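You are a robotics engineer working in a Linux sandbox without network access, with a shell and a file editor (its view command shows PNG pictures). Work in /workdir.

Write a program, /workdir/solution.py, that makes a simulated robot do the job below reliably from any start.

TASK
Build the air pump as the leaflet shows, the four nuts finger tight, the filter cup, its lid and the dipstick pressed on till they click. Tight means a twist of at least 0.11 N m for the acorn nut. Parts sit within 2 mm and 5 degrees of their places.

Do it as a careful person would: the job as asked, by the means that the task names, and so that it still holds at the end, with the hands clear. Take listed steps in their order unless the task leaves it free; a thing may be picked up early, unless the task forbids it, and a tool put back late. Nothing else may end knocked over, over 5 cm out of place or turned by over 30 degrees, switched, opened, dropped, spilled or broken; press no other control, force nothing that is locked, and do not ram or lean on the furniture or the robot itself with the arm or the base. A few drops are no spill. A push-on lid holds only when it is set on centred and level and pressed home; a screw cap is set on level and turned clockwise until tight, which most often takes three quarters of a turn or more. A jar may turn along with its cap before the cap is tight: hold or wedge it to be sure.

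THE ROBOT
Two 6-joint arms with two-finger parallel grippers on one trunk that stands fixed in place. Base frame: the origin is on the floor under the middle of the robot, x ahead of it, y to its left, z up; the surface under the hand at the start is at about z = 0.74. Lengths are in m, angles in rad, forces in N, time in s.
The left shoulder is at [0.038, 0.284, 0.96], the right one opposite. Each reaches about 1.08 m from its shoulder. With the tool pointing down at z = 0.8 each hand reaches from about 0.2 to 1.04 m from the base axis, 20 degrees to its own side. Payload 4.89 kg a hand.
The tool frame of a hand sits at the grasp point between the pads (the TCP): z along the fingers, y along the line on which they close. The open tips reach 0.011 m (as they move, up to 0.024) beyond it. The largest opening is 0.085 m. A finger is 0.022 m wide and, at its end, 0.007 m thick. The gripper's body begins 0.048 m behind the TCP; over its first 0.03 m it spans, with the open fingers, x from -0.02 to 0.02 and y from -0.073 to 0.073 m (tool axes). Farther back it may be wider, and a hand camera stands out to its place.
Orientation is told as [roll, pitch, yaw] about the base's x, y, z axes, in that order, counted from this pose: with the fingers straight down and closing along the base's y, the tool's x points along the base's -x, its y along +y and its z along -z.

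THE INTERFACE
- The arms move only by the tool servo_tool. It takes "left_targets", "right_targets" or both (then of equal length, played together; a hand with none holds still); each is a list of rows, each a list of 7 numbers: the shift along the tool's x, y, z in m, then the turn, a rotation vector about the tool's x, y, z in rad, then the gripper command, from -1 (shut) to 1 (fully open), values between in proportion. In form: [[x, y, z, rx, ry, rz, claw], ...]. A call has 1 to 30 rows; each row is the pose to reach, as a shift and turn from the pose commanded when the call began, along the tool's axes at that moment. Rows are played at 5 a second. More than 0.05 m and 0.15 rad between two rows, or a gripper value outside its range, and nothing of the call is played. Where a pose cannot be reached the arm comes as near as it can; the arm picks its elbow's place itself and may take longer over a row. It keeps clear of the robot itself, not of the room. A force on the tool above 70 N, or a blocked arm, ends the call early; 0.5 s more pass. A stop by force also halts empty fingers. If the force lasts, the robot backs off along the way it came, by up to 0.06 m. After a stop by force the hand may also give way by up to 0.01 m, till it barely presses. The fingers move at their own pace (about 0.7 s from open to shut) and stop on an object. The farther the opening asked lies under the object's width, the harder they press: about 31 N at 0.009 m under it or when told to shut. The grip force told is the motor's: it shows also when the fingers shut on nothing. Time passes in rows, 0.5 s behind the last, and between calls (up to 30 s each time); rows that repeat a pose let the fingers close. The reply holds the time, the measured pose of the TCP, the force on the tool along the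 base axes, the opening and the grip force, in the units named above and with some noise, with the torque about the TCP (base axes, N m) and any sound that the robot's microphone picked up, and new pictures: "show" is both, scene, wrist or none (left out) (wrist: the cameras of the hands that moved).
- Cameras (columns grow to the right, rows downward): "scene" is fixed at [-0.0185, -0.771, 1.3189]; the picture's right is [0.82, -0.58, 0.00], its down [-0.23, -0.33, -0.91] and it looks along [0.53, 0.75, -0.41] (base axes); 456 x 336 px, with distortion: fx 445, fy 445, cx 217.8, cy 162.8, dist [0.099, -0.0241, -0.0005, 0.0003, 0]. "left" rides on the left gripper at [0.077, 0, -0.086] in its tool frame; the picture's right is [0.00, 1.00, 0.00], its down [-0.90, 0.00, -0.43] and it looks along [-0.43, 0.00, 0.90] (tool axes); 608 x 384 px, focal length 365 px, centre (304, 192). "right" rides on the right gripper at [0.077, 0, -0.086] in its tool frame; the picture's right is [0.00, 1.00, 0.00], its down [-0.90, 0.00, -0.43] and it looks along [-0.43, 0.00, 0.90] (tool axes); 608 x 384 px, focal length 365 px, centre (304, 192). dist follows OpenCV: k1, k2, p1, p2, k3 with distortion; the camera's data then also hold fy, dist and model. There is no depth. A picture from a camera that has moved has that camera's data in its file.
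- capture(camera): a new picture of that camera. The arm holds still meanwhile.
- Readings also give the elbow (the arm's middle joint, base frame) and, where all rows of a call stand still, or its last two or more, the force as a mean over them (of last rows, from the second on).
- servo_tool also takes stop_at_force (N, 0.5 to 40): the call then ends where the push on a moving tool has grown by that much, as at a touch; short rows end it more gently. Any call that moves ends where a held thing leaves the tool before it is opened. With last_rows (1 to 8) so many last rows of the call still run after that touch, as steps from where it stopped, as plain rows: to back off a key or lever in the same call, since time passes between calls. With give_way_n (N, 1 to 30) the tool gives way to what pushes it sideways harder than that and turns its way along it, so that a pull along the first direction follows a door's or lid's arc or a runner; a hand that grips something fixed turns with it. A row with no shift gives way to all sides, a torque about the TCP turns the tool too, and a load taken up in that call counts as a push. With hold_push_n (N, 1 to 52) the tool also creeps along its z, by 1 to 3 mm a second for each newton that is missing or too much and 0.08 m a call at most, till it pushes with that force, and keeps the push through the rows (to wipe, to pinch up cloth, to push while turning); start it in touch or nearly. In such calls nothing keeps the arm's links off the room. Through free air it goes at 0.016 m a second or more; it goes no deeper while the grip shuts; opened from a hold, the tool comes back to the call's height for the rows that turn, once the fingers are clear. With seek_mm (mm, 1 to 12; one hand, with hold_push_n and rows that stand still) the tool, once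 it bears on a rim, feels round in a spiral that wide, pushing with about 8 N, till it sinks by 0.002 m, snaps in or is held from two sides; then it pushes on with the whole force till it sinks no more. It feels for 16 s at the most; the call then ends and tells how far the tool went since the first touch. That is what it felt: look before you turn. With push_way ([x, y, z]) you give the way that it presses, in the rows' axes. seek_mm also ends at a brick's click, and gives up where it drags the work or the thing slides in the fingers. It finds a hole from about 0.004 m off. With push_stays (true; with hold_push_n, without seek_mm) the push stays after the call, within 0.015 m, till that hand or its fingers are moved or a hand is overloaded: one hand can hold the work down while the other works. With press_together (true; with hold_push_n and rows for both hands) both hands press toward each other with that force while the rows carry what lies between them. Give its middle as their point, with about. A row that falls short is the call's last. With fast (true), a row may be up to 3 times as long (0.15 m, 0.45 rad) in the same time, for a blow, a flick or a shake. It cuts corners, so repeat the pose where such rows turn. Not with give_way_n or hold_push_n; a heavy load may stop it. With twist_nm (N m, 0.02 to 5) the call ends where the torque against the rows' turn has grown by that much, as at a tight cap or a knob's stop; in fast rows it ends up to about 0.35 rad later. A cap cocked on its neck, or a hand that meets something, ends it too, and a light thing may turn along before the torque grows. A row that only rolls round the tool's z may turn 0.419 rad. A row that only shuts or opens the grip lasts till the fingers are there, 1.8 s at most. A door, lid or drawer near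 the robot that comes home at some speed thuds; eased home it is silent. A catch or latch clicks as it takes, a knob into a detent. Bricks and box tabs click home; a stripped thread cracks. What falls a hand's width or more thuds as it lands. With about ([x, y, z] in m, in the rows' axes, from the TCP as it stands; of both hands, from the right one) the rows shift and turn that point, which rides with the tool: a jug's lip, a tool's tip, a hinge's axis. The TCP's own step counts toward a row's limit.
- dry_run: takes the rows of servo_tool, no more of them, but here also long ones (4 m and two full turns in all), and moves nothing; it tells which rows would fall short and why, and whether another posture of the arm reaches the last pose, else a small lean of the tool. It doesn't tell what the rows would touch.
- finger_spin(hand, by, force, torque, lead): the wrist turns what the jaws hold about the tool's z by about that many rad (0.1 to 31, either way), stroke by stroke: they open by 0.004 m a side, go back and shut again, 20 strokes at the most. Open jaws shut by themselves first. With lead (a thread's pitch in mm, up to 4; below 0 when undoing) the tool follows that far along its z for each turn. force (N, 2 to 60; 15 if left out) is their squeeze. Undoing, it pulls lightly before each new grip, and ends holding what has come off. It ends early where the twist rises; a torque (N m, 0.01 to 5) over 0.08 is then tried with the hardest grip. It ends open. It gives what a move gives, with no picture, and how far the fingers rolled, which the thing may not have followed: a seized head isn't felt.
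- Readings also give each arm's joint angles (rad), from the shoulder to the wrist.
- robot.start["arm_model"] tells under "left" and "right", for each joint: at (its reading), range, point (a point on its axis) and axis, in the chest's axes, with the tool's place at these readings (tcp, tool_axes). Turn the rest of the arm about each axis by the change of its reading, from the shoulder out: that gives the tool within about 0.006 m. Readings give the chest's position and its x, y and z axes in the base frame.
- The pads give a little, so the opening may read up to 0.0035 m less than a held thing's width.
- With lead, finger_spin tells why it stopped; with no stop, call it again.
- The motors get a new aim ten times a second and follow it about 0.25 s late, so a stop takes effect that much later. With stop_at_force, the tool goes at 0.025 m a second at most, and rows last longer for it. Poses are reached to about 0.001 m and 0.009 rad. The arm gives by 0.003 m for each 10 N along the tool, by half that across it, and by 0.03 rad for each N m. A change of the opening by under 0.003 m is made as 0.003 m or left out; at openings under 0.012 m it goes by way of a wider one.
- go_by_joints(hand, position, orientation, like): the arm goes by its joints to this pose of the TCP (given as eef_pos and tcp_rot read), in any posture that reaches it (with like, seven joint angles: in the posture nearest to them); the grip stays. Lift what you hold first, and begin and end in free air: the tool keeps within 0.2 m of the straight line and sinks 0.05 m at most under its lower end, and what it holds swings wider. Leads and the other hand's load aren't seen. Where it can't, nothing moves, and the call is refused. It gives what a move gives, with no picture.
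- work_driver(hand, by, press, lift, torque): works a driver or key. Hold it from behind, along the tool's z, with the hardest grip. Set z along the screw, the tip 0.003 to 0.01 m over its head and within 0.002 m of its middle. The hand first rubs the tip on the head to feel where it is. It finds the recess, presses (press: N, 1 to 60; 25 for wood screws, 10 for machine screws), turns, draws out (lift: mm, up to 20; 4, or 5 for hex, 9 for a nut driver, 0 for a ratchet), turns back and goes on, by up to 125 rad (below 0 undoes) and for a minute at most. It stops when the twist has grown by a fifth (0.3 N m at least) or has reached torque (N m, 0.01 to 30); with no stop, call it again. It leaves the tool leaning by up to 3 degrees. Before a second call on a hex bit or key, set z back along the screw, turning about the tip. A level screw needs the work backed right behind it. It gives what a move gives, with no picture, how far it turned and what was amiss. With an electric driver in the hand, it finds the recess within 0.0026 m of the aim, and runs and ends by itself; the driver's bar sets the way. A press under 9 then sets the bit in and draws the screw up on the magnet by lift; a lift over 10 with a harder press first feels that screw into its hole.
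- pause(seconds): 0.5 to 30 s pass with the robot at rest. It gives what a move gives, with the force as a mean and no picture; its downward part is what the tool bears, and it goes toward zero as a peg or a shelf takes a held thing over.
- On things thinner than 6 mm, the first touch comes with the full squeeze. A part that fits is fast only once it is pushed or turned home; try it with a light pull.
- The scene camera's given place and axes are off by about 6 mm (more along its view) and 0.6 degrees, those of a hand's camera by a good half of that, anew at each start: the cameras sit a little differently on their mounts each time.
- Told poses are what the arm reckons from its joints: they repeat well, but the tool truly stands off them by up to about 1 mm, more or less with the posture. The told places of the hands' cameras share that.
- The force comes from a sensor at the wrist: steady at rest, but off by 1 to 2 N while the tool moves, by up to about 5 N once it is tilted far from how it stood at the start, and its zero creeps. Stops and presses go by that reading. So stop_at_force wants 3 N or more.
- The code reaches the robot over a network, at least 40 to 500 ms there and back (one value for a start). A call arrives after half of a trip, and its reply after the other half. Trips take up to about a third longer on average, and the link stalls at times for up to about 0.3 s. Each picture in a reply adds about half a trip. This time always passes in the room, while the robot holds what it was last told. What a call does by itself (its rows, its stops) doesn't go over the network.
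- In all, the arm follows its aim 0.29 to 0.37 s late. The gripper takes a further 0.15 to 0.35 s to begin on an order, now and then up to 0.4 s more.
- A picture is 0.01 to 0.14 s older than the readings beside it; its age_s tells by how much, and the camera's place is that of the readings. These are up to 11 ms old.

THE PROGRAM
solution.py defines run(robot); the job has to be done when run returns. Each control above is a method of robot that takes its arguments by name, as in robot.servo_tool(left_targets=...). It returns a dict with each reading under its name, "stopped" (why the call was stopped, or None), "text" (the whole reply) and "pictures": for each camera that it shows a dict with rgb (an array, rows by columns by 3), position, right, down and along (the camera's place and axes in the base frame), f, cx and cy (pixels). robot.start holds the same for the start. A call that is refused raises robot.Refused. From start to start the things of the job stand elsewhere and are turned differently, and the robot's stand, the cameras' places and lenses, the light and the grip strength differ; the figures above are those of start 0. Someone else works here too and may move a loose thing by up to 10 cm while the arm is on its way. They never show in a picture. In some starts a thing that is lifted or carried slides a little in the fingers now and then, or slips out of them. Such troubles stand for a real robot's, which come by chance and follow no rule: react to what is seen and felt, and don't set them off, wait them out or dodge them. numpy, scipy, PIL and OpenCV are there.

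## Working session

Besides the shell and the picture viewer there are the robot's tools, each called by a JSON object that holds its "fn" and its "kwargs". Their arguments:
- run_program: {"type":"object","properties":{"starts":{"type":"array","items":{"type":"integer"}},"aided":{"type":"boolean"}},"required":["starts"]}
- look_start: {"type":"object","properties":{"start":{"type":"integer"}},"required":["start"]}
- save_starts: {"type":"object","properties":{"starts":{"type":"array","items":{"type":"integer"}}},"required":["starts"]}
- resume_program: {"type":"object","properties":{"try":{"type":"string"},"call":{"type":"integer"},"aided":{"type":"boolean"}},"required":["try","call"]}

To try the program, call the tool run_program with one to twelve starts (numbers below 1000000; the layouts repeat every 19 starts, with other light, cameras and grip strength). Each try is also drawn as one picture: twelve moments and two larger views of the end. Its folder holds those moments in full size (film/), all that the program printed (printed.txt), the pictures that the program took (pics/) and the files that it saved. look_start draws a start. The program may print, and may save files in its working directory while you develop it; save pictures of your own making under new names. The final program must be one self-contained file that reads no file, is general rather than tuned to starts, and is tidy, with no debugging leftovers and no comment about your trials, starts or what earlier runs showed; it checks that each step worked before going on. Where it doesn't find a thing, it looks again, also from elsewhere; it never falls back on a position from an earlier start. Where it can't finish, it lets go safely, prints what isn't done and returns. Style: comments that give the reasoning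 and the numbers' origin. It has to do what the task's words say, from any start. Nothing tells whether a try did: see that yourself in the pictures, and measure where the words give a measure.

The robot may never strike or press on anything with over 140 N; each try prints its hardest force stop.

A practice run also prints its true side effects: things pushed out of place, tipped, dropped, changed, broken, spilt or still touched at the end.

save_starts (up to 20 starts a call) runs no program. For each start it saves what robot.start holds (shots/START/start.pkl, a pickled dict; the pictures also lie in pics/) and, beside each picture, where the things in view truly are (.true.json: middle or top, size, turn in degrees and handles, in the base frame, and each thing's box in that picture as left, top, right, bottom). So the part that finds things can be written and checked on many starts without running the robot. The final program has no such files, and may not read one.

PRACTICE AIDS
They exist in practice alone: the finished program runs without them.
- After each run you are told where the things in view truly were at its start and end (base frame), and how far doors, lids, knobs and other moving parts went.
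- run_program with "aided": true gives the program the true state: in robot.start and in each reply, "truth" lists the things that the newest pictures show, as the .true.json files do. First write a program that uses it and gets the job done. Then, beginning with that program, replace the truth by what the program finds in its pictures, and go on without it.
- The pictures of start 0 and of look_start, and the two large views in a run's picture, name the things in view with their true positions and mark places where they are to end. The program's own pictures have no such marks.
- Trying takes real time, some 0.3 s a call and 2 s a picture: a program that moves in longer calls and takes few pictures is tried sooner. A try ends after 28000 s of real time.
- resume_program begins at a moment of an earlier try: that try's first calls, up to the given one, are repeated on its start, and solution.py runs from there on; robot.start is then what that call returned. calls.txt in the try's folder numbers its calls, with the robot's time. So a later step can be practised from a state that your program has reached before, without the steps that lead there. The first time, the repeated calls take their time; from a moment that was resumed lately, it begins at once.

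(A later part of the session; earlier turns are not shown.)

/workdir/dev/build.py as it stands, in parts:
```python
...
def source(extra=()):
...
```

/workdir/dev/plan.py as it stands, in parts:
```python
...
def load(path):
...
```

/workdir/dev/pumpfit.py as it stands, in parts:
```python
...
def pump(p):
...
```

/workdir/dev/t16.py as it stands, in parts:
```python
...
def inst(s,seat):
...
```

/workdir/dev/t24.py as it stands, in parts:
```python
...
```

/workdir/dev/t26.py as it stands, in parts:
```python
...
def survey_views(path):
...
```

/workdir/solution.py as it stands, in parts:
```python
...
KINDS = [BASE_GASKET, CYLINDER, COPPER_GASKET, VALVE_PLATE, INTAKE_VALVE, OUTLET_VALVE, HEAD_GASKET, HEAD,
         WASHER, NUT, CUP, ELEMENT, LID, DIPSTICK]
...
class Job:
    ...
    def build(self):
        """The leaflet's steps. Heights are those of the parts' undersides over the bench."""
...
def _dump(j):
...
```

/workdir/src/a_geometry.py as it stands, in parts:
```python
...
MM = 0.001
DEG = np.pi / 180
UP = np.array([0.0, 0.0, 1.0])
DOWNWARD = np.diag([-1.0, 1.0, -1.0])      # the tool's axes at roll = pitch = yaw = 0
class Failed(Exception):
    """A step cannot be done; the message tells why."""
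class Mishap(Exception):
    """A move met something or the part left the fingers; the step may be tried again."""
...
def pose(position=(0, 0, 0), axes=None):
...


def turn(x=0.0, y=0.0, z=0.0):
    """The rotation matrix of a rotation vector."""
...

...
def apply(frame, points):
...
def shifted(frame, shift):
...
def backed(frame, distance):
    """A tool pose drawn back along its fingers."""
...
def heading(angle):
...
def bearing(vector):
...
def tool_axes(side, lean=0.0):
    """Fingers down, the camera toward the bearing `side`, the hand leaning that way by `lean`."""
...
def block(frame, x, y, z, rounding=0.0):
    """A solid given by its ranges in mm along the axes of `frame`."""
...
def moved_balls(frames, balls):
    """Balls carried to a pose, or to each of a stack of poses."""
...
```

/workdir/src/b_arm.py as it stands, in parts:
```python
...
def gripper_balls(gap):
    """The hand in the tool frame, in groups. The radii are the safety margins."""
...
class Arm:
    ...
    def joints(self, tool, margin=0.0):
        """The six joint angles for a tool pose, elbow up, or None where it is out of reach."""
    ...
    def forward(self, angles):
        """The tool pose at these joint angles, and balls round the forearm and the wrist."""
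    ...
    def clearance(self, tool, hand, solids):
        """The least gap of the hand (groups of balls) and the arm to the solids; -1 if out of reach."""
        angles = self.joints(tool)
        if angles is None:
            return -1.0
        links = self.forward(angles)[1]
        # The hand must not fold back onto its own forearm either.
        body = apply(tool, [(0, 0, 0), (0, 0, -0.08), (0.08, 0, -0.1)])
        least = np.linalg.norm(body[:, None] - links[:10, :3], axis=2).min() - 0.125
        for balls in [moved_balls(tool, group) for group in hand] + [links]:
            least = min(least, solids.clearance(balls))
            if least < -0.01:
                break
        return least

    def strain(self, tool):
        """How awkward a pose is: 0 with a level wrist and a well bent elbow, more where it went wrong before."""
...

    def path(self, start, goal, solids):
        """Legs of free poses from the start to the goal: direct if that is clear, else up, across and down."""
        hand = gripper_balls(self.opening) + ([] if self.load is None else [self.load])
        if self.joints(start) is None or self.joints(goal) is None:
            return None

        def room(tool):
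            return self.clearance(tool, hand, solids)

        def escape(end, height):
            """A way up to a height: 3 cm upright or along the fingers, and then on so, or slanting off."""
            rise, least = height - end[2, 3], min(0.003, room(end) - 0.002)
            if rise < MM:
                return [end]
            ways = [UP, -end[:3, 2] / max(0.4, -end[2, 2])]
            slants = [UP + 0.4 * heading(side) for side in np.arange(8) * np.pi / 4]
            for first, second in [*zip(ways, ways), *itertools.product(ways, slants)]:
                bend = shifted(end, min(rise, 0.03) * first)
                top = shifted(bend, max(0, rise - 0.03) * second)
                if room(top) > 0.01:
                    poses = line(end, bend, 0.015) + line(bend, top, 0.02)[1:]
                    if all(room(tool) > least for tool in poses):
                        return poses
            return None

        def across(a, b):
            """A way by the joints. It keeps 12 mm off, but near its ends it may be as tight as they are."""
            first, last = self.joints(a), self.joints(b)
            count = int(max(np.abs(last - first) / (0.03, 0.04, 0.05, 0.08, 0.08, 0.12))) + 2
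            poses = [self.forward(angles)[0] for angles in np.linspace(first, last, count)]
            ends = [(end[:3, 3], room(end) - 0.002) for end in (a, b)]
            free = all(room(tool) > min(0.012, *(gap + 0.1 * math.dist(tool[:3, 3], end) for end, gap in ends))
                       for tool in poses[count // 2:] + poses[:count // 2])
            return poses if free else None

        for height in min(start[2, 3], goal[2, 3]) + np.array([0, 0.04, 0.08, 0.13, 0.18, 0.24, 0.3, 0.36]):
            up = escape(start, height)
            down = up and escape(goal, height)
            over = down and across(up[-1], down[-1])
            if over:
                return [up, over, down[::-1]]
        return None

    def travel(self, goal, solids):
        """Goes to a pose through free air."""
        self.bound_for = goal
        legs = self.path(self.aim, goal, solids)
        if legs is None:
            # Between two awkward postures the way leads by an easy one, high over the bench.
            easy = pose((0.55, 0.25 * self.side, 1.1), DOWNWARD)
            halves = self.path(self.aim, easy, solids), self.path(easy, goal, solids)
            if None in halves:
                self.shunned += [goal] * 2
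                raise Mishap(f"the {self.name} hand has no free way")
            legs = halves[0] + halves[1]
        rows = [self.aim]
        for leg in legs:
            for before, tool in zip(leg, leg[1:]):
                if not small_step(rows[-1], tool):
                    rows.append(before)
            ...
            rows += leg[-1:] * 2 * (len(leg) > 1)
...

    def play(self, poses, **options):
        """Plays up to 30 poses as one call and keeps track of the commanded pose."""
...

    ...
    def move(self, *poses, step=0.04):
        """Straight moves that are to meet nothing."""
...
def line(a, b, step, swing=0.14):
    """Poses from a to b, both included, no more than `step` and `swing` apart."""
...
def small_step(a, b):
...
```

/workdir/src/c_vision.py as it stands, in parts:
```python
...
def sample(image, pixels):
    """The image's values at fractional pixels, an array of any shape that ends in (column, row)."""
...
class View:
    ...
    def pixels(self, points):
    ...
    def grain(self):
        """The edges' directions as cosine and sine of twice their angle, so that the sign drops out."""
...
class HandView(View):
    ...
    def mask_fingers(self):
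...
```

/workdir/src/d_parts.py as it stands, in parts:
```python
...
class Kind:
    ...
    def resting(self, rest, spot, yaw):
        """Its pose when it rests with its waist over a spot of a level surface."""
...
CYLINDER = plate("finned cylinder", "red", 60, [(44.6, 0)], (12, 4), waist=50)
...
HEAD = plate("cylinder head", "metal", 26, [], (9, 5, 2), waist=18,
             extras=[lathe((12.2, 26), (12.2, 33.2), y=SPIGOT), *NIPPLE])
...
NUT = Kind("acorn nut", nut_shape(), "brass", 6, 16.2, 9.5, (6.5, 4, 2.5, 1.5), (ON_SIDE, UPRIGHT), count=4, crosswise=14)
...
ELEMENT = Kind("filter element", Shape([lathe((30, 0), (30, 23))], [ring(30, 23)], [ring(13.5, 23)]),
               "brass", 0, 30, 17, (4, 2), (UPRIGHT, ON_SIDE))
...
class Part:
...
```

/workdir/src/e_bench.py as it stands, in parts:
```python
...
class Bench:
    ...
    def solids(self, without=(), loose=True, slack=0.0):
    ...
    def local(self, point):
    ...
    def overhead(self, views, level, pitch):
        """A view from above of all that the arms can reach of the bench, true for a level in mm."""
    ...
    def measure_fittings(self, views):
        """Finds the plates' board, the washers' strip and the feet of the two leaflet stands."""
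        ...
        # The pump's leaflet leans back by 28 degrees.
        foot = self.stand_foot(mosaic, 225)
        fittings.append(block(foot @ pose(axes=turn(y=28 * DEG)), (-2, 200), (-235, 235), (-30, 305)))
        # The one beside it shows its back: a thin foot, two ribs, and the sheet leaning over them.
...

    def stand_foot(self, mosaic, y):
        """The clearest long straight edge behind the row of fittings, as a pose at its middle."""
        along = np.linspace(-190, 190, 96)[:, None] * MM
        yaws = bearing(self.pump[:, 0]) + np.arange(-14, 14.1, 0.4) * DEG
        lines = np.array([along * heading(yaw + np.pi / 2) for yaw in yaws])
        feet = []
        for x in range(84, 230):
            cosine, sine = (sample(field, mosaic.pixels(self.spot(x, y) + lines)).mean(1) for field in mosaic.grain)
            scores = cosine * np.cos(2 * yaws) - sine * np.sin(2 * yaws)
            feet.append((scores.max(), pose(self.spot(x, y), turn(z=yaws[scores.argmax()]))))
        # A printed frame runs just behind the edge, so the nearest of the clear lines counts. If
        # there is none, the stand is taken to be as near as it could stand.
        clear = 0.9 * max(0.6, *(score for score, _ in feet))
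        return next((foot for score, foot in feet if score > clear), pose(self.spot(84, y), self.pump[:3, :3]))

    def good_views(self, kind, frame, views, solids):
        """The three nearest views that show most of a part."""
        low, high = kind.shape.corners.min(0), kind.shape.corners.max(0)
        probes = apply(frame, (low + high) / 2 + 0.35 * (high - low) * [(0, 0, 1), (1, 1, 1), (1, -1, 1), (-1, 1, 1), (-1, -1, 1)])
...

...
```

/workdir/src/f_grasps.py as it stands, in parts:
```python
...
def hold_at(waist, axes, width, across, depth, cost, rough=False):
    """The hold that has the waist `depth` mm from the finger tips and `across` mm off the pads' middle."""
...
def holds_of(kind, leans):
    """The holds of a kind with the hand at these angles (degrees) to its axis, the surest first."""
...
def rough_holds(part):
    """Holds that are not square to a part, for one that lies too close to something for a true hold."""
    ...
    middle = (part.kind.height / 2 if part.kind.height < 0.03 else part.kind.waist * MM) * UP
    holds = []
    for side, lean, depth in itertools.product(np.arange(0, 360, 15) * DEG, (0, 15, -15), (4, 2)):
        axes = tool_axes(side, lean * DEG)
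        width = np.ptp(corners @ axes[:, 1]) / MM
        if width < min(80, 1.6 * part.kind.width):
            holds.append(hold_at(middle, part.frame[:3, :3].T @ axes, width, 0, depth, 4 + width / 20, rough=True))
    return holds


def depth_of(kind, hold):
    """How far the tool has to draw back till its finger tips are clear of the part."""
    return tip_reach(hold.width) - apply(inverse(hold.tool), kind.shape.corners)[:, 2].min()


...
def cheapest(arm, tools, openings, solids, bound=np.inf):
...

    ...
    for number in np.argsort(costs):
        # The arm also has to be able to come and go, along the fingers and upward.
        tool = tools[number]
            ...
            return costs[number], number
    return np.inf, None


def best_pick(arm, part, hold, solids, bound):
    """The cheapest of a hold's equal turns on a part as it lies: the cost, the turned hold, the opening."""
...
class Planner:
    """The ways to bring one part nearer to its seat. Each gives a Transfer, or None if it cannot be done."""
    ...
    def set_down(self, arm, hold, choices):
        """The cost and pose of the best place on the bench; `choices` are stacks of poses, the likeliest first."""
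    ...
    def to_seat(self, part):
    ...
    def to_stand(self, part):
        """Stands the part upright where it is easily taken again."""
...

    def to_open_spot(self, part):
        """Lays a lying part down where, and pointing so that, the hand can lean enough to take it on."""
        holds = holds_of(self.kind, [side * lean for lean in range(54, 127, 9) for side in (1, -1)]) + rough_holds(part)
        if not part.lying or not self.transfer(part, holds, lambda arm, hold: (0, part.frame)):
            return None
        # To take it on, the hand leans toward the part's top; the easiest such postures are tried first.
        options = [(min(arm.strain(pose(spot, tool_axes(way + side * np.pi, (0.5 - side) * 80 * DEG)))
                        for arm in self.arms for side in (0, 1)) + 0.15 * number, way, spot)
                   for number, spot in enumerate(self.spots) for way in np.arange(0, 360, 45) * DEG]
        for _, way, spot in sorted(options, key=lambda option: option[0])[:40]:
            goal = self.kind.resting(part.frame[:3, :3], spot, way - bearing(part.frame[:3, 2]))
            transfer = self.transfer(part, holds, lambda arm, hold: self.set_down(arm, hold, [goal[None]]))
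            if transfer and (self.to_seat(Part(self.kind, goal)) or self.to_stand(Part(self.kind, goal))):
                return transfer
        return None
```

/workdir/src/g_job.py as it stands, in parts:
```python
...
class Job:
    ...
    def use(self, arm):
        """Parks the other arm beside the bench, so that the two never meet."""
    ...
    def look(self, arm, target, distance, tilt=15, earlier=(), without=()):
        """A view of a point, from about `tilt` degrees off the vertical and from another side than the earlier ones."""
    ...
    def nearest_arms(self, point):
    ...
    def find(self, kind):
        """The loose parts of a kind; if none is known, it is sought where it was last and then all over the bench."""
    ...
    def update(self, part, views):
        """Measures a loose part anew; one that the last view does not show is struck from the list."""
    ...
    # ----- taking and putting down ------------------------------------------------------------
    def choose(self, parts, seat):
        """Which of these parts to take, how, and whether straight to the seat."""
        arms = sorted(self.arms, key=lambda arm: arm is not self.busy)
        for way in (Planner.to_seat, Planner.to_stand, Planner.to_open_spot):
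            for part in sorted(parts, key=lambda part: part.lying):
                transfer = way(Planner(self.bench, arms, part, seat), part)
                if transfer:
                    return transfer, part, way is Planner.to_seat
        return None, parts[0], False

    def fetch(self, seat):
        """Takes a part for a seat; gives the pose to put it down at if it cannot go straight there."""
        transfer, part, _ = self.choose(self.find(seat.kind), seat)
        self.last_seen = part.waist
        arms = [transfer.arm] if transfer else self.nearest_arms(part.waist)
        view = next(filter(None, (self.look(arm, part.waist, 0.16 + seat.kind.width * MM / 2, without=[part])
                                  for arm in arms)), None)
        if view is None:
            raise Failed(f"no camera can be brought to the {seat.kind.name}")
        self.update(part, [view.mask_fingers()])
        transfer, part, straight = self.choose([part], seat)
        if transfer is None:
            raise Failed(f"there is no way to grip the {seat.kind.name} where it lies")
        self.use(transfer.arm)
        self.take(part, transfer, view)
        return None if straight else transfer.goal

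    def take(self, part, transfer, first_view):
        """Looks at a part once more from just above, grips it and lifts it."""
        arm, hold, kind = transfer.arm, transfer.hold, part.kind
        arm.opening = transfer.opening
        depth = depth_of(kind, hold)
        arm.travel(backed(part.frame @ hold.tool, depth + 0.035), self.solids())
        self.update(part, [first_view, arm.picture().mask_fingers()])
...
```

```bash
cd /workdir && python3 - <<'E'
p='src/b_arm.py'; s=open(p).read()
a=s.index("        def escape(end, height):"); b=s.index("        def across(a, b):")
s=s[:a]+'''        def escape(end, height):
            """A way up to a height: upright or along the fingers, else with a step aside or slanting off."""
            rise, least = height - end[2, 3], min(0.003, room(end) - 0.002)
            if rise < MM:
                return [end]
            ways = [UP, -end[:3, 2] / max(0.4, -end[2, 2])]
            sides = [heading(side) for side in np.arange(8) * np.pi / 4]
            for first in [min(rise, 0.03) * way for way in ways] + [0.005 * UP + 0.035 * side for side in sides]:
                bend = shifted(end, first)
                if all(room(tool) > least for tool in line(end, bend, 0.015)):
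                    for second in ways + [UP + 0.4 * side for side in sides]:
                        rest = line(bend, shifted(bend, max(0, rise - first[2]) * second), 0.02)
                        if room(rest[-1]) > 0.01 and all(room(tool) > least for tool in rest):
                            return [end, bend, rest[-1]]
            return None

'''+s[b:]
a=s.index("        rows = [self.aim]\n        for leg in legs:"); b=s.index("    def play(self")
s=s[:a]+'''        rows = []
        for leg in legs:
            rows.append(leg[0])     # the lagging arm would cut the corner, so it is given a row's time here
            for before, tool in zip(leg, leg[1:]):
                if not small_step(rows[-1], tool) and before is not rows[-1]:
                    rows.append(before)
            rows += leg[1:][-1:]
        self.move(*rows[1:])

'''+s[b:]
open(p,'w').write(s)
E
cd dev; cat > t29.py <<'E'
from plan import *
for path,kind,at in (('018_start10',NUT,(102,-39)),('018_start12',ELEMENT,(96,-40)),('016_start7',ELEMENT,(102,-55)),('018_start1',NUT,(92,-69))):
    j=load('/workdir/runs/%s/bench.pkl'%path); b=j.bench
    p=min([p for p in b.loose if p.kind is kind],key=lambda p:np.linalg.norm(b.local(p.waist)[:2]-at))
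    print(path,kind.name,'axis',bearing(p.frame[:3,2])/DEG if p.lying else None,[(q.kind.name,b.local(q.waist).round()) for q in b.loose if q is not p and math.dist(q.waist,p.waist)<.07])
    b.built=[Part(k,b.pump@pose((0,0,z*MM))) for k,z in ((CYLINDER,86),(HEAD,157.5))]
    S=b.solids([p]); R=[]
    for side,lean,roll in itertools.product(range(0,360,10),range(-45,46,9),(0,-12,12)):
        ax=tool_axes(side*DEG,lean*DEG)@turn(x=roll*DEG); w=np.ptp(kind.shape.corners@p.frame[:3,:3].T@ax[:,1])/MM
        t=hold_at(p.waist,ax,w,0,2,0).tool
        for a in j.arms:
            if a.strain(t)==np.inf: continue
            c=[S.clearance(moved_balls(t,g))/MM for g in gripper_balls(round(w*MM+.006,3))]+[a.clearance(t,[],S)/MM]
            R.append((min(c[0]+5,*c[1:]),side,lean,roll,a.name,np.round(c)))
    R.sort(key=lambda r:-r[0])
    for sel in (lambda r:r[2]==0 and r[3]==0,lambda r:r[3]==0,lambda r:True): print('   ',[r[1:] for r in R if sel(r)][:2])
E
python3 t29.py | sed 's/array//g; s/  */ /g' | cut -c1-220
```

```text
018_start10 acorn nut axis -126.41854611060994 []
 [(10, 0, 0, 'left', ([ 5., 2., -1., 10.])), (10, 0, 0, 'right', ([ 5., 2., -1., 10.]))]
 [(230, -36, 0, 'left', ([-1., 8., 19., 25.])), (240, -45, 0, 'left', ([-2., 5., 15., 13.]))]
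 [(230, -36, 0, 'left', ([-1., 8., 19., 25.])), (240, -45, 0, 'left', ([-2., 5., 15., 13.]))]
018_start12 filter element axis None [('dipstick', ([ 85., -16., 10.]))]
 [(10, 0, 0, 'left', ([-4., -3., -5., 17.])), (320, 0, 0, 'left', ([ 4., -6., -6., 17.]))]
 [(10, 0, 0, 'left', ([-4., -3., -5., 17.])), (320, 0, 0, 'left', ([ 4., -6., -6., 17.]))]
 [(310, 18, 12, 'left', ([ 5., 1., 12., 8.])), (300, 27, 12, 'left', ([ 2., -1., 14., 11.]))]
016_start7 filter element axis None []
 [(0, 0, 0, 'left', ([16., 12., 3., 12.])), (0, 0, 0, 'right', ([16., 12., 3., 12.]))]
 [(80, -45, 0, 'right', ([ 4., 5., 30., 30.])), (0, 0, 0, 'left', ([16., 12., 3., 12.]))]
 [(300, 18, 12, 'left', ([ 7., 8., 22., 19.])), (300, 18, 12, 'right', ([ 7., 8., 22., 19.]))]
018_start1 acorn nut axis 12.611456273172823 [('intake valve', ([ 52., -78., 9.]))]
 [(180, 0, 0, 'left', ([ 5., 2., -1., 17.])), (180, 0, 0, 'right', ([ 5., 2., -1., 20.]))]
 [(110, -9, 0, 'left', ([3., 7., 6., 6.])), (110, -9, 0, 'right', ([3., 7., 6., 6.]))]
 [(110, -9, 0, 'left', ([3., 7., 6., 6.])), (110, -9, 0, 'right', ([3., 7., 6., 6.]))]
```

```bash
cd /workdir && python3 - <<'E'
p='src/f_grasps.py'; s=open(p).read()
a=s.index("    holds = []\n    for side, lean, depth in"); b=s.index("def depth_of")
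s=s[:a]+'''    holds = []
    for side, lean, cant, depth in itertools.product(np.arange(0, 360, 15) * DEG, np.arange(-45, 46, 15) * DEG,
                                                     (0, 12, -12), (4, 2)):
        axes = tool_axes(side, lean) @ turn(x=cant * DEG)
        width = np.ptp(corners @ axes[:, 1]) / MM
        if width < min(80, 1.6 * part.kind.width):
            # A leaning hand takes the part with the lower half of its pads, to keep their corners off the bench.
            holds.append(hold_at(middle, part.frame[:3, :3].T @ axes, width, -7 * axes[2, 0], depth,
                                 4 + width / 20 + abs(lean) + abs(cant) / 8 - depth / 8, rough=True))
    return sorted(holds, key=lambda hold: hold.cost)


'''+s[b:]
a=s.index("    def to_open_spot")
s=s[:a]+'''    def to_open_spot(self, part):
        """Moves a part, as it rests, to where the hand has room to take it on, or just out of another one's way."""
        holds = holds_of(self.kind, range(-126, 127, 9)) + rough_holds(part)
        holds = list(itertools.islice((hold for hold in holds if any(
            best_pick(arm, part, hold, self.solids, np.inf)[0] < np.inf for arm in self.arms)), 60))
        # To take a lying part on, the hand leans toward its top; the easiest such postures are tried first.
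        options = [(min(arm.strain(pose(spot, tool_axes(way + side * np.pi, (0.5 - side) * 80 * DEG)))
                        for arm in self.arms for side in (0, 1)) + 0.15 * number, way, spot)
                   for number, spot in enumerate(self.spots if holds else ()) for way in np.arange(0, 360, 45) * DEG]
        for _, way, spot in sorted(options, key=lambda option: option[0])[:40]:
            goal = self.kind.resting(part.frame[:3, :3], spot, way - bearing(part.frame[:3, 2]))
            transfer = self.transfer(part, holds, lambda arm, hold: self.set_down(arm, hold, [goal[None]]))
            if transfer and (self.kind is not self.seat.kind or self.to_seat(Part(self.kind, goal))
                             or self.to_stand(Part(self.kind, goal))):
                return transfer
        return None
'''
open(p,'w').write(s)
p='src/g_job.py'; s=open(p).read()
a=s.index("    def choose("); b=s.index("    def take(")
s=s[:a]+'''    def choose(self, parts, seat):
        """Which of these parts to take, how, and whether straight to the seat."""
        arms = sorted(self.arms, key=lambda arm: arm is not self.busy)
        for way in (Planner.to_seat, Planner.to_stand, Planner.to_open_spot):
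            for part in sorted(parts, key=lambda part: part.lying):
                if part.kind is seat.kind or way is Planner.to_open_spot:
                    transfer = way(Planner(self.bench, arms, part, seat), part)
                    if transfer:
                        return transfer, part, way is Planner.to_seat
        return None, parts[0], False

    def fetch(self, seat):
        """Takes a part for a seat; gives the pose to put it down at if it cannot go straight there."""
        transfer, part, _ = self.choose(self.find(seat.kind), seat)
        self.last_seen = part.waist
        arms = [transfer.arm] if transfer else self.nearest_arms(part.waist)
        view = next(filter(None, (self.look(arm, part.waist, 0.16 + part.kind.width * MM / 2, without=[part])
                                  for arm in arms)), None)
        if view is None:
            raise Mishap(f"no camera can be brought to the {part.kind.name}")
        self.update(part, [view.mask_fingers()])
        transfer, part, straight = self.choose([part], seat)
        if transfer is None:        # what lies closest to it has to go first
            near = sorted((other for other in self.bench.loose if 0 < math.dist(other.waist, part.waist) < 0.08),
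                          key=lambda other: math.dist(other.waist, part.waist))
            transfer, part, straight = self.choose(near or [part], seat)
        if transfer is None:
            raise Failed(f"there is no way to grip the {seat.kind.name} where it lies")
        self.use(transfer.arm)
        self.take(part, transfer, view)
        return None if straight else transfer.goal

'''+s[b:]
open(p,'w').write(s)
E
cd dev; OMP_NUM_THREADS=1 timeout 578 python3 plan.py 018_start1 016_start7 018_start5 018_start14 018_start10 018_start12 016_start4 018_start11 > /tmp/plan.txt 2>&1; uniq /tmp/plan.txt | sed 's/  */ /g' | cut -c1-150 | awk '!s[$0]++' | grep -v "cost [4-7]" | head -70
```

```text
018_start1 [ 0.44 -0.02]
 dipstick bench right rough cost 9.2 open 33 pick [-146. -424. 10.] side 30 lean 45 place [-110. -310. 10.] side -85 lean 45 0.6s
 NOWAY right [ 0.33 -0.26 0.79] [ 0.37 -0.02 0.88] [0.56 0.34 2.34 2.19 2.21 2.3 ] [ 0.91 0.38 2.35 3.28 2.16 -2.4 ]
Trying again: the right hand has no free way.
 cpu 50 sim 765 transfers 30
016_start7 [0.69 0.03]
 NOWAY right [ 0.79 -0.06 0.84] [ 0.79 -0.03 0.82] [0.24 0.89 1.09 2.03 1.39 1.82] [ 0.33 0.98 0.94 1.92 1.57 -2.81]
 NOWAY left [ 0.8 -0.02 0.84] [ 0.79 -0.03 0.82] [0.4 1.03 0.79 1.87 1.63 0.92] [ 0.39 1.05 0.79 1.84 1.57 -2.75]
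Trying again: the left hand has no free way.
 cpu 33 sim 702 transfers 28
018_start5 [0.49 0.08]
 acorn nut bench left cost 8.0 open 28 pick [-48. 93. 6.] side -77 lean 54 place [-140. 60. 0.] side 50 lean 36 0.2s
 cpu 23 sim 641 transfers 27
018_start14 [ 0.44 -0.02]
 acorn nut bench right cost 8.0 open 28 pick [-140. -45. 7.] side 135 lean 54 place [-140. -45. 0.] side -70 lean 36 0.3s
 NOWAY right [ 0.44 -0.44 0.82] [ 0.38 -0.39 0.8 ] [-0.36 0.14 2.32 2.29 1.63 -0.35] [ 0.12 0.61 2.79 3.86 2.23 -2.26]
 NOWAY right [ 0.4 -0.43 0.79] [ 0.37 -0.02 0.87] [-0.02 0.71 2.76 4.03 2.16 0.73] [ 0.91 0.39 2.34 3.29 2.16 -2.41]
 cpu 43 sim 766 transfers 31
018_start10 [0.54 0.13]
 cpu 26 sim 645 transfers 25
018_start12 [0.79 0.23]
 NONE filter element [ 96. -40. 17.]
 NONE dipstick [ 85. -16. 10.]
 FAILED there is no way to grip the filter element where it lies
 cpu 29 sim 553 transfers 24
016_start4 [ 0.44 -0.02]
 acorn nut bench right cost 8.4 open 28 pick [ -95. -360. 7.] side 90 lean 36 place [ -95. -345. 0.] side 110 lean 54 0.2s
 NOWAY right [ 0.38 -0.16 0.79] [ 0.37 -0.02 0.88] [0.77 0.48 2.37 2.87 2.36 1.55] [ 0.91 0.38 2.35 3.28 2.16 -2.4 ]
 cpu 36 sim 735 transfers 31
018_start11 [ 0.44 -0.02]
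 cpu 28 sim 704 transfers 29
```

```bash
cd /workdir/dev && cat > t30.py <<'E'
from plan import *
j=load('/workdir/runs/016_start4/bench.pkl'); a=j.arms[1]; b=j.bench; b.built=[Part(k,b.pump@pose((0,0,z*MM))) for k,z in ((CYLINDER,86),(HEAD,157.5))]; S=b.solids(); hand=gripper_balls(.02)
for q1 in ([0.91,0.38,2.35,3.28,2.16,-2.4],[0.12,0.61,2.79,3.86,2.23,-2.26]):
  g=a.forward(q1)[0]; q0=a.joints(pose((0.55,-0.25,1.1),DOWNWARD))
  for h in (0,.08,.18,.3):
    q=a.joints(shifted(g,h*UP)); P=[a.forward(x) for x in np.linspace(q0,q,9)]
    print(h,q,[round(a.clearance(t,hand,S)/MM) for t,_ in P],[round((np.linalg.norm(apply(t,[(0,0,0),(0,0,-.08),(.08,0,-.1)])[:,None]-l[:10,:3],axis=2).min()-.125)/MM) for t,l in P],[round(t[2,3],2) for t,_ in P])
E
python3 t30.py | sed 's/np.float64//g; s/[()]//g' | cut -c1-220
```

```text
0 [ 0.91  0.38  2.35  3.28  2.16 -2.4 ] [30, 30, 23, 11, 8, -4, -12, -21, 16] [63, 41, 23, 11, 8, 14, 25, 41, 45] [1.1, 1.06, 1.02, 0.98, 0.95, 0.92, 0.9, 0.89, 0.88]
0.08 [ 0.91  0.16  2.3   3.01  2.16 -2.4 ] [30, 30, 23, 11, 8, 14, 9, 1, 26] [63, 41, 23, 11, 8, 14, 25, 41, 45] [1.1, 1.07, 1.04, 1.02, 1.0, 0.98, 0.97, 0.96, 0.96]
0.18 [ 0.91 -0.04  2.17  2.68  2.16 -2.4 ] [30, 30, 23, 11, 8, 14, 25, 30, 30] [63, 41, 23, 11, 8, 14, 25, 41, 45] [1.1, 1.09, 1.07, 1.07, 1.06, 1.06, 1.05, 1.05, 1.06]
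0.3 [ 0.91 -0.16  1.95  2.34  2.16 -2.4 ] [30, 30, 23, 11, 8, 14, 25, 30, 30] [63, 41, 23, 11, 8, 14, 25, 41, 45] [1.1, 1.1, 1.11, 1.12, 1.12, 1.14, 1.15, 1.16, 1.18]
0 [ 0.12  0.61  2.79  3.86  2.23 -2.26] [30, 14, -5, -9, 3, 5, -6, 16, 29] [63, 41, 22, 9, 3, 5, 14, 28, 38] [1.1, 1.02, 0.95, 0.89, 0.84, 0.81, 0.79, 0.79, 0.8]
0.08 [ 0.12  0.07  2.78  3.3   2.23 -2.26] [30, 30, 22, 9, 3, 5, 14, 28, 30] [63, 41, 22, 9, 3, 5, 14, 28, 38] [1.1, 1.05, 1.01, 0.97, 0.93, 0.91, 0.89, 0.88, 0.88]
0.18 [ 0.12 -0.4   2.64  2.7   2.23 -2.26] [30, 30, 22, 9, 3, 5, 14, 28, 30] [63, 41, 22, 9, 3, 5, 14, 28, 38] [1.1, 1.08, 1.06, 1.04, 1.03, 1.02, 1.0, 0.99, 0.98]
0.3 [ 0.12 -0.6   2.38  2.24  2.23 -2.26] [30, 30, 22, 9, 3, 5, 14, 28, 30] [63, 41, 22, 9, 3, 5, 14, 28, 38] [1.1, 1.1, 1.1, 1.1, 1.11, 1.11, 1.11, 1.1, 1.1]
```

```bash
cd /workdir && python3 - <<'E'
p='src/b_arm.py'; s=open(p).read()
s=s.replace('''        least = np.linalg.norm(body[:, None] - links[:10, :3], axis=2).min() - 0.125
''','''        least = 1.0 if np.linalg.norm(body[:, None] - links[:10, :3], axis=2).min() > 0.12 else -1.0
''')
a=s.index("    def path(self"); b=s.index("        def across(a, b):")
s=s[:a]+'''    def escape(self, end, height, hand, solids):
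        """The corners of a free way up to a height: upright, along the fingers, with a step aside or slanting off."""
        def free(a, b):
            return all(self.clearance(tool, hand, solids) > least for tool in line(a, b, 0.018)[1:])

        rise = height - end[2, 3]
        if rise < MM:
            return [end]
        least = min(0.003, self.clearance(end, hand, solids) - 0.002)
        ways = [UP, -end[:3, 2] / max(0.4, -end[2, 2])]
        sides = [heading(side) for side in np.arange(8) * np.pi / 4]
        for first in [min(rise, 0.03) * way for way in ways] + [0.005 * UP + 0.035 * side for side in sides]:
            bend = shifted(end, first)
            for second in ways + [UP + 0.4 * side for side in sides] if free(end, bend) else ():
                top = shifted(bend, max(0, rise - first[2]) * second)
                if self.clearance(top, hand, solids) > 0.01 and free(bend, top):
                    return [end, bend, top]
        return None

    def path(self, start, goal, solids):
        """Legs of free poses from the start to the goal: direct if that is clear, else up, across and down."""
        def room(tool):
            return self.clearance(tool, hand, solids)

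'''+s[b:]
s=s.replace('''        for height in min(start[2, 3], goal[2, 3]) + np.array([0, 0.04, 0.08, 0.13, 0.18, 0.24, 0.3, 0.36]):
            up = escape(start, height)
            down = up and escape(goal, height)
''','''        if self.joints(start) is None or self.joints(goal) is None:
            return None
        hand = gripper_balls(self.opening) + ([] if self.load is None else [self.load])
        for height in min(start[2, 3], goal[2, 3]) + np.array([0, 0.04, 0.08, 0.13, 0.18, 0.24, 0.3, 0.36]):
            up = self.escape(start, height, hand, solids)
            down = up and self.escape(goal, height, hand, solids)
''')
open(p,'w').write(s)

p='src/f_grasps.py'; s=open(p).read()
a=s.index("        # The arm also has to be able to come and go"); b=s.index("    return np.inf, None\n\n\ndef best_pick")
s=s[:a]+'''        # The arm also has to be able to come and go.
        tool = tools[number]
        if costs[number] < bound and all(
                arm.clearance(near, [], solids) > 0.005 and solids.clearance(moved_balls(near, hands[0][2])) > 0
                for near in (tool, backed(tool, 0.02), backed(tool, 0.04), shifted(tool, 0.025 * UP))):
            if arm.escape(backed(tool, 0.04), tool[2, 3] + 0.24, hands[0][2:], solids):
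                return costs[number], number
'''+s[b:]
open(p,'w').write(s)

p='src/g_job.py'; s=open(p).read()
s=s.replace("arm.travel(backed(part.frame @ hold.tool, depth + 0.035), self.solids())","arm.travel(backed(part.frame @ hold.tool, max(0.04, depth + 0.02)), self.solids())")
open(p,'w').write(s)

p='src/e_bench.py'; s=open(p).read()
s=s.replace("foot = self.stand_foot(mosaic, 225)\n        fittings.append(block(foot @ pose(axes=turn(y=28 * DEG)), (-2, 200), (-235, 235), (-30, 305)))",
"foot = self.stand_foot(mosaic, 235)\n        fittings.append(block(foot @ pose(axes=turn(y=28 * DEG)), (-2, 200), (-225, 225), (-30, 305)))")
open(p,'w').write(s)
E
cd dev; cat > t31.py <<'E'
from t26 import *
for path in sorted(glob.glob('/workdir/runs/01[68]*/bench.pkl')):
    V,b=survey_views(path[:-10]); m=b.overhead(V,0,2); foot=b.stand_foot(m,235)
    y=np.arange(-270,271,2.); px=m.pixels(apply(foot,np.c_[0*y,y,0*y]*MM)); yaw=bearing(foot[:3,0])
    a=sample(m.grain[0],px)*np.cos(2*yaw)-sample(m.grain[1],px)*np.sin(2*yaw)
    on=y[np.convolve(a,np.ones(5)/5,'same')>.4]; w=np.convolve(a,np.ones(212),'valid')
    print(path[14:25],b.local(foot[:3,3]).round(),'%.1f'%(yaw/DEG),on.min(),on.max(),'centre',y[106+w.argmax()],end=' |')
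E
python3 t31.py | sed 's/  */ /g'
```

```text
016_start2/ [195. 235. 0.] 0.4 -234.0 196.0 centre -18.0 |016_start4/ [128. 235. 0.] -9.1 -222.0 236.0 centre 24.0 |016_start6/ [100. 235. 0.] 1.2 -234.0 204.0 centre -22.0 |016_start7/ [118. 235. 0.] 1.2 -208.0 210.0 centre 4.0 |018_start0/ [162. 235. 0.] -4.8 -268.0 216.0 centre 6.0 |018_start1/ [110. 235. 0.] -0.3 -222.0 200.0 centre -8.0 |018_start10 [160. 235. 0.] 7.4 -228.0 198.0 centre -16.0 |018_start11 [119. 235. 0.] -4.4 -192.0 234.0 centre 22.0 |018_start12 [127. 235. 0.] 0.4 -220.0 204.0 centre -8.0 |018_start14 [157. 235. 0.] -5.2 -222.0 206.0 centre -6.0 |018_start15 [131. 235. 0.] 0.3 -202.0 226.0 centre 14.0 |018_start3/ [177. 235. 0.] 2.4 -212.0 214.0 centre 2.0 |018_start5/ [179. 235. 0.] 6.8 -220.0 210.0 centre -4.0 |018_start8/ [188. 235. 0.] -3.4 -200.0 224.0 centre 12.0 |
```

```bash
cd /workdir && python3 - <<'E'
p='src/e_bench.py'; s=open(p).read()
a=s.index("    def stand_foot("); b=s.index("    def good_views(")
s=s[:a]+'''    def stand_foot(self, mosaic, y):
        """The clearest straight edge, 420 mm long, behind the row of fittings; as a pose at its middle."""
        along = np.arange(-245, 246, 5)[:, None] * MM
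        yaws = bearing(self.pump[:, 0]) + np.arange(-14, 14.1, 0.4)[:, None] * DEG
        lines = np.array([along * heading(yaw + np.pi / 2) for yaw in yaws[:, 0]])
        feet = []
        for x in range(84, 230):
            points = self.spot(x, y) + lines
            cosine, sine = (sample(field, mosaic.pixels(points)) for field in mosaic.grain)
            scores = cv2.blur(cosine * np.cos(2 * yaws) - sine * np.sin(2 * yaws), (85, 1))[:, 42:-42]
            line_number, middle = np.unravel_index(scores.argmax(), scores.shape)
            feet.append((scores.max(), pose(points[line_number, 42 + middle], turn(z=yaws[line_number, 0]))))
        # A printed frame runs just behind the edge, so the nearest of the clear lines counts. If
        # there is none, the stand is taken to be as near as it could stand.
        clear = 0.9 * max(0.55, *(score for score, _ in feet))
        return next((foot for score, foot in feet if score > clear), pose(self.spot(84, y), self.pump[:3, :3]))

'''+s[b:]
s=s.replace("(-2, 200), (-225, 225), (-30, 305)","(-2, 200), (-220, 220), (-30, 305)")
open(p,'w').write(s)
E
cd dev; cat > t31.py <<'E'
from t26 import *
for path in sorted(glob.glob('/workdir/runs/01[68]*/bench.pkl')):
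    V,b=survey_views(path[:-10]); m=b.overhead(V,0,2)
    print(path[18:25],*['%s %.1f'%(b.local(f[:3,3])[:2].round(),bearing(f[:3,0])/DEG) for f in (b.stand_foot(m,235),b.stand_foot(m,-220))],end=' |')
    D=pickle.load(open(path,'rb')); b.measure_fittings(V); D['fittings']=b.fittings; pickle.dump(D,open(path,'wb'))
E
python3 t31.py | sed 's/  */ /g'
cat > resume.py <<'E'
# ---- resume from a logged state ----
import base64
_S=pickle.loads(base64.b64decode(RESUME))
_run3=run
def run(robot):
    class R:
        start={**_S['start'],**robot.start}
        def __getattr__(s,n): return getattr(robot,n)
    K={k.name:k for k in KINDS}; todo=[Part(K[n],f) for n,f in _S['built']]; _calls[0]=_S['call']
    def survey(j):
        j.bench=Bench(_S['pump']); j.bench.fittings=_S['fittings']; j.bench.loose=[Part(K[n],f,s) for n,f,s in _S['loose']]
        for a,d in zip(j.arms,_S['arms']): a.mount,a.offset,a.aim,a.opening=d['mount'],d['offset'],d['aim'],d['opening']; a.sureness=3
        j.busy=[a for a in j.arms if a.name==_S['busy']][0]
        pickle.dump(dict(_dump(j),start=_S['start']),open('bench0.pkl','wb'))
    Job.survey=survey; inst=Job.install
    def install(j,seat):
        if not todo: return inst(j,seat)
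        j.bench.built.append(todo.pop(0)); return j.bench.built[-1].frame
    Job.install=install
    _run3(R())
E
cat > mkresume.py <<'E'
"""mkresume.py RUN KIND [nth] [stop kind]: builds solution.py to resume there, prints the call number"""
import sys,pickle,base64,glob; sys.path.insert(0,'/workdir/dev'); import build
run,kind=sys.argv[1:3]; nth=int(sys.argv[3]) if len(sys.argv)>3 else 0
S=[s for s in pickle.load(open('/workdir/runs/%s/states.pkl'%run,'rb')) if s['name']==kind][nth]
B=pickle.load(open(glob.glob('/workdir/runs/%s/bench*.pkl'%run)[0],'rb')); S['start']=B['start']; S['fittings']=B['fittings']
open('/workdir/dev/_state.py','w').write('RESUME=%r\nSTOP_AT=%r\n'%(base64.b64encode(pickle.dumps(S)),sys.argv[4] if len(sys.argv)>4 else None))
open('/workdir/solution.py','w').write(build.source(['/workdir/dev/%s.py'%n for n in ('log','_state','resume')])); print('call',S['call'])
E
python3 mkresume.py 016_start7 "acorn nut"
```

```text
start2/ [195. 215.] 0.4 [ 139. -220.] -0.0 |start4/ [132. 260.] -9.1 [ 139. -225.] -0.3 |start6/ [100. 215.] 1.2 [ 139. -220.] 0.4 |start7/ [118. 240.] 1.2 [ 140. -215.] 0.0 |start0/ [162. 240.] -4.8 [ 140. -220.] -0.0 |start1/ [110. 220.] 0.1 [ 139. -220.] 0.1 |start10 [163. 215.] 7.8 [ 137. -225.] -0.2 |start11 [121. 255.] -4.8 [ 140. -220.] -0.0 |start12 [127. 225.] 0.4 [ 140. -215.] 0.0 |start14 [156. 225.] -5.2 [ 139. -220.] -0.4 |start15 [131. 250.] 0.3 [ 140. -220.] -0.1 |start3/ [177. 235.] 2.4 [ 140. -220.] 0.0 |start5/ [180. 230.] 6.8 [ 139. -220.] -0.4 |start8/ [188. 245.] -3.8 [ 139. -220.] 0.2 |call 258
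```

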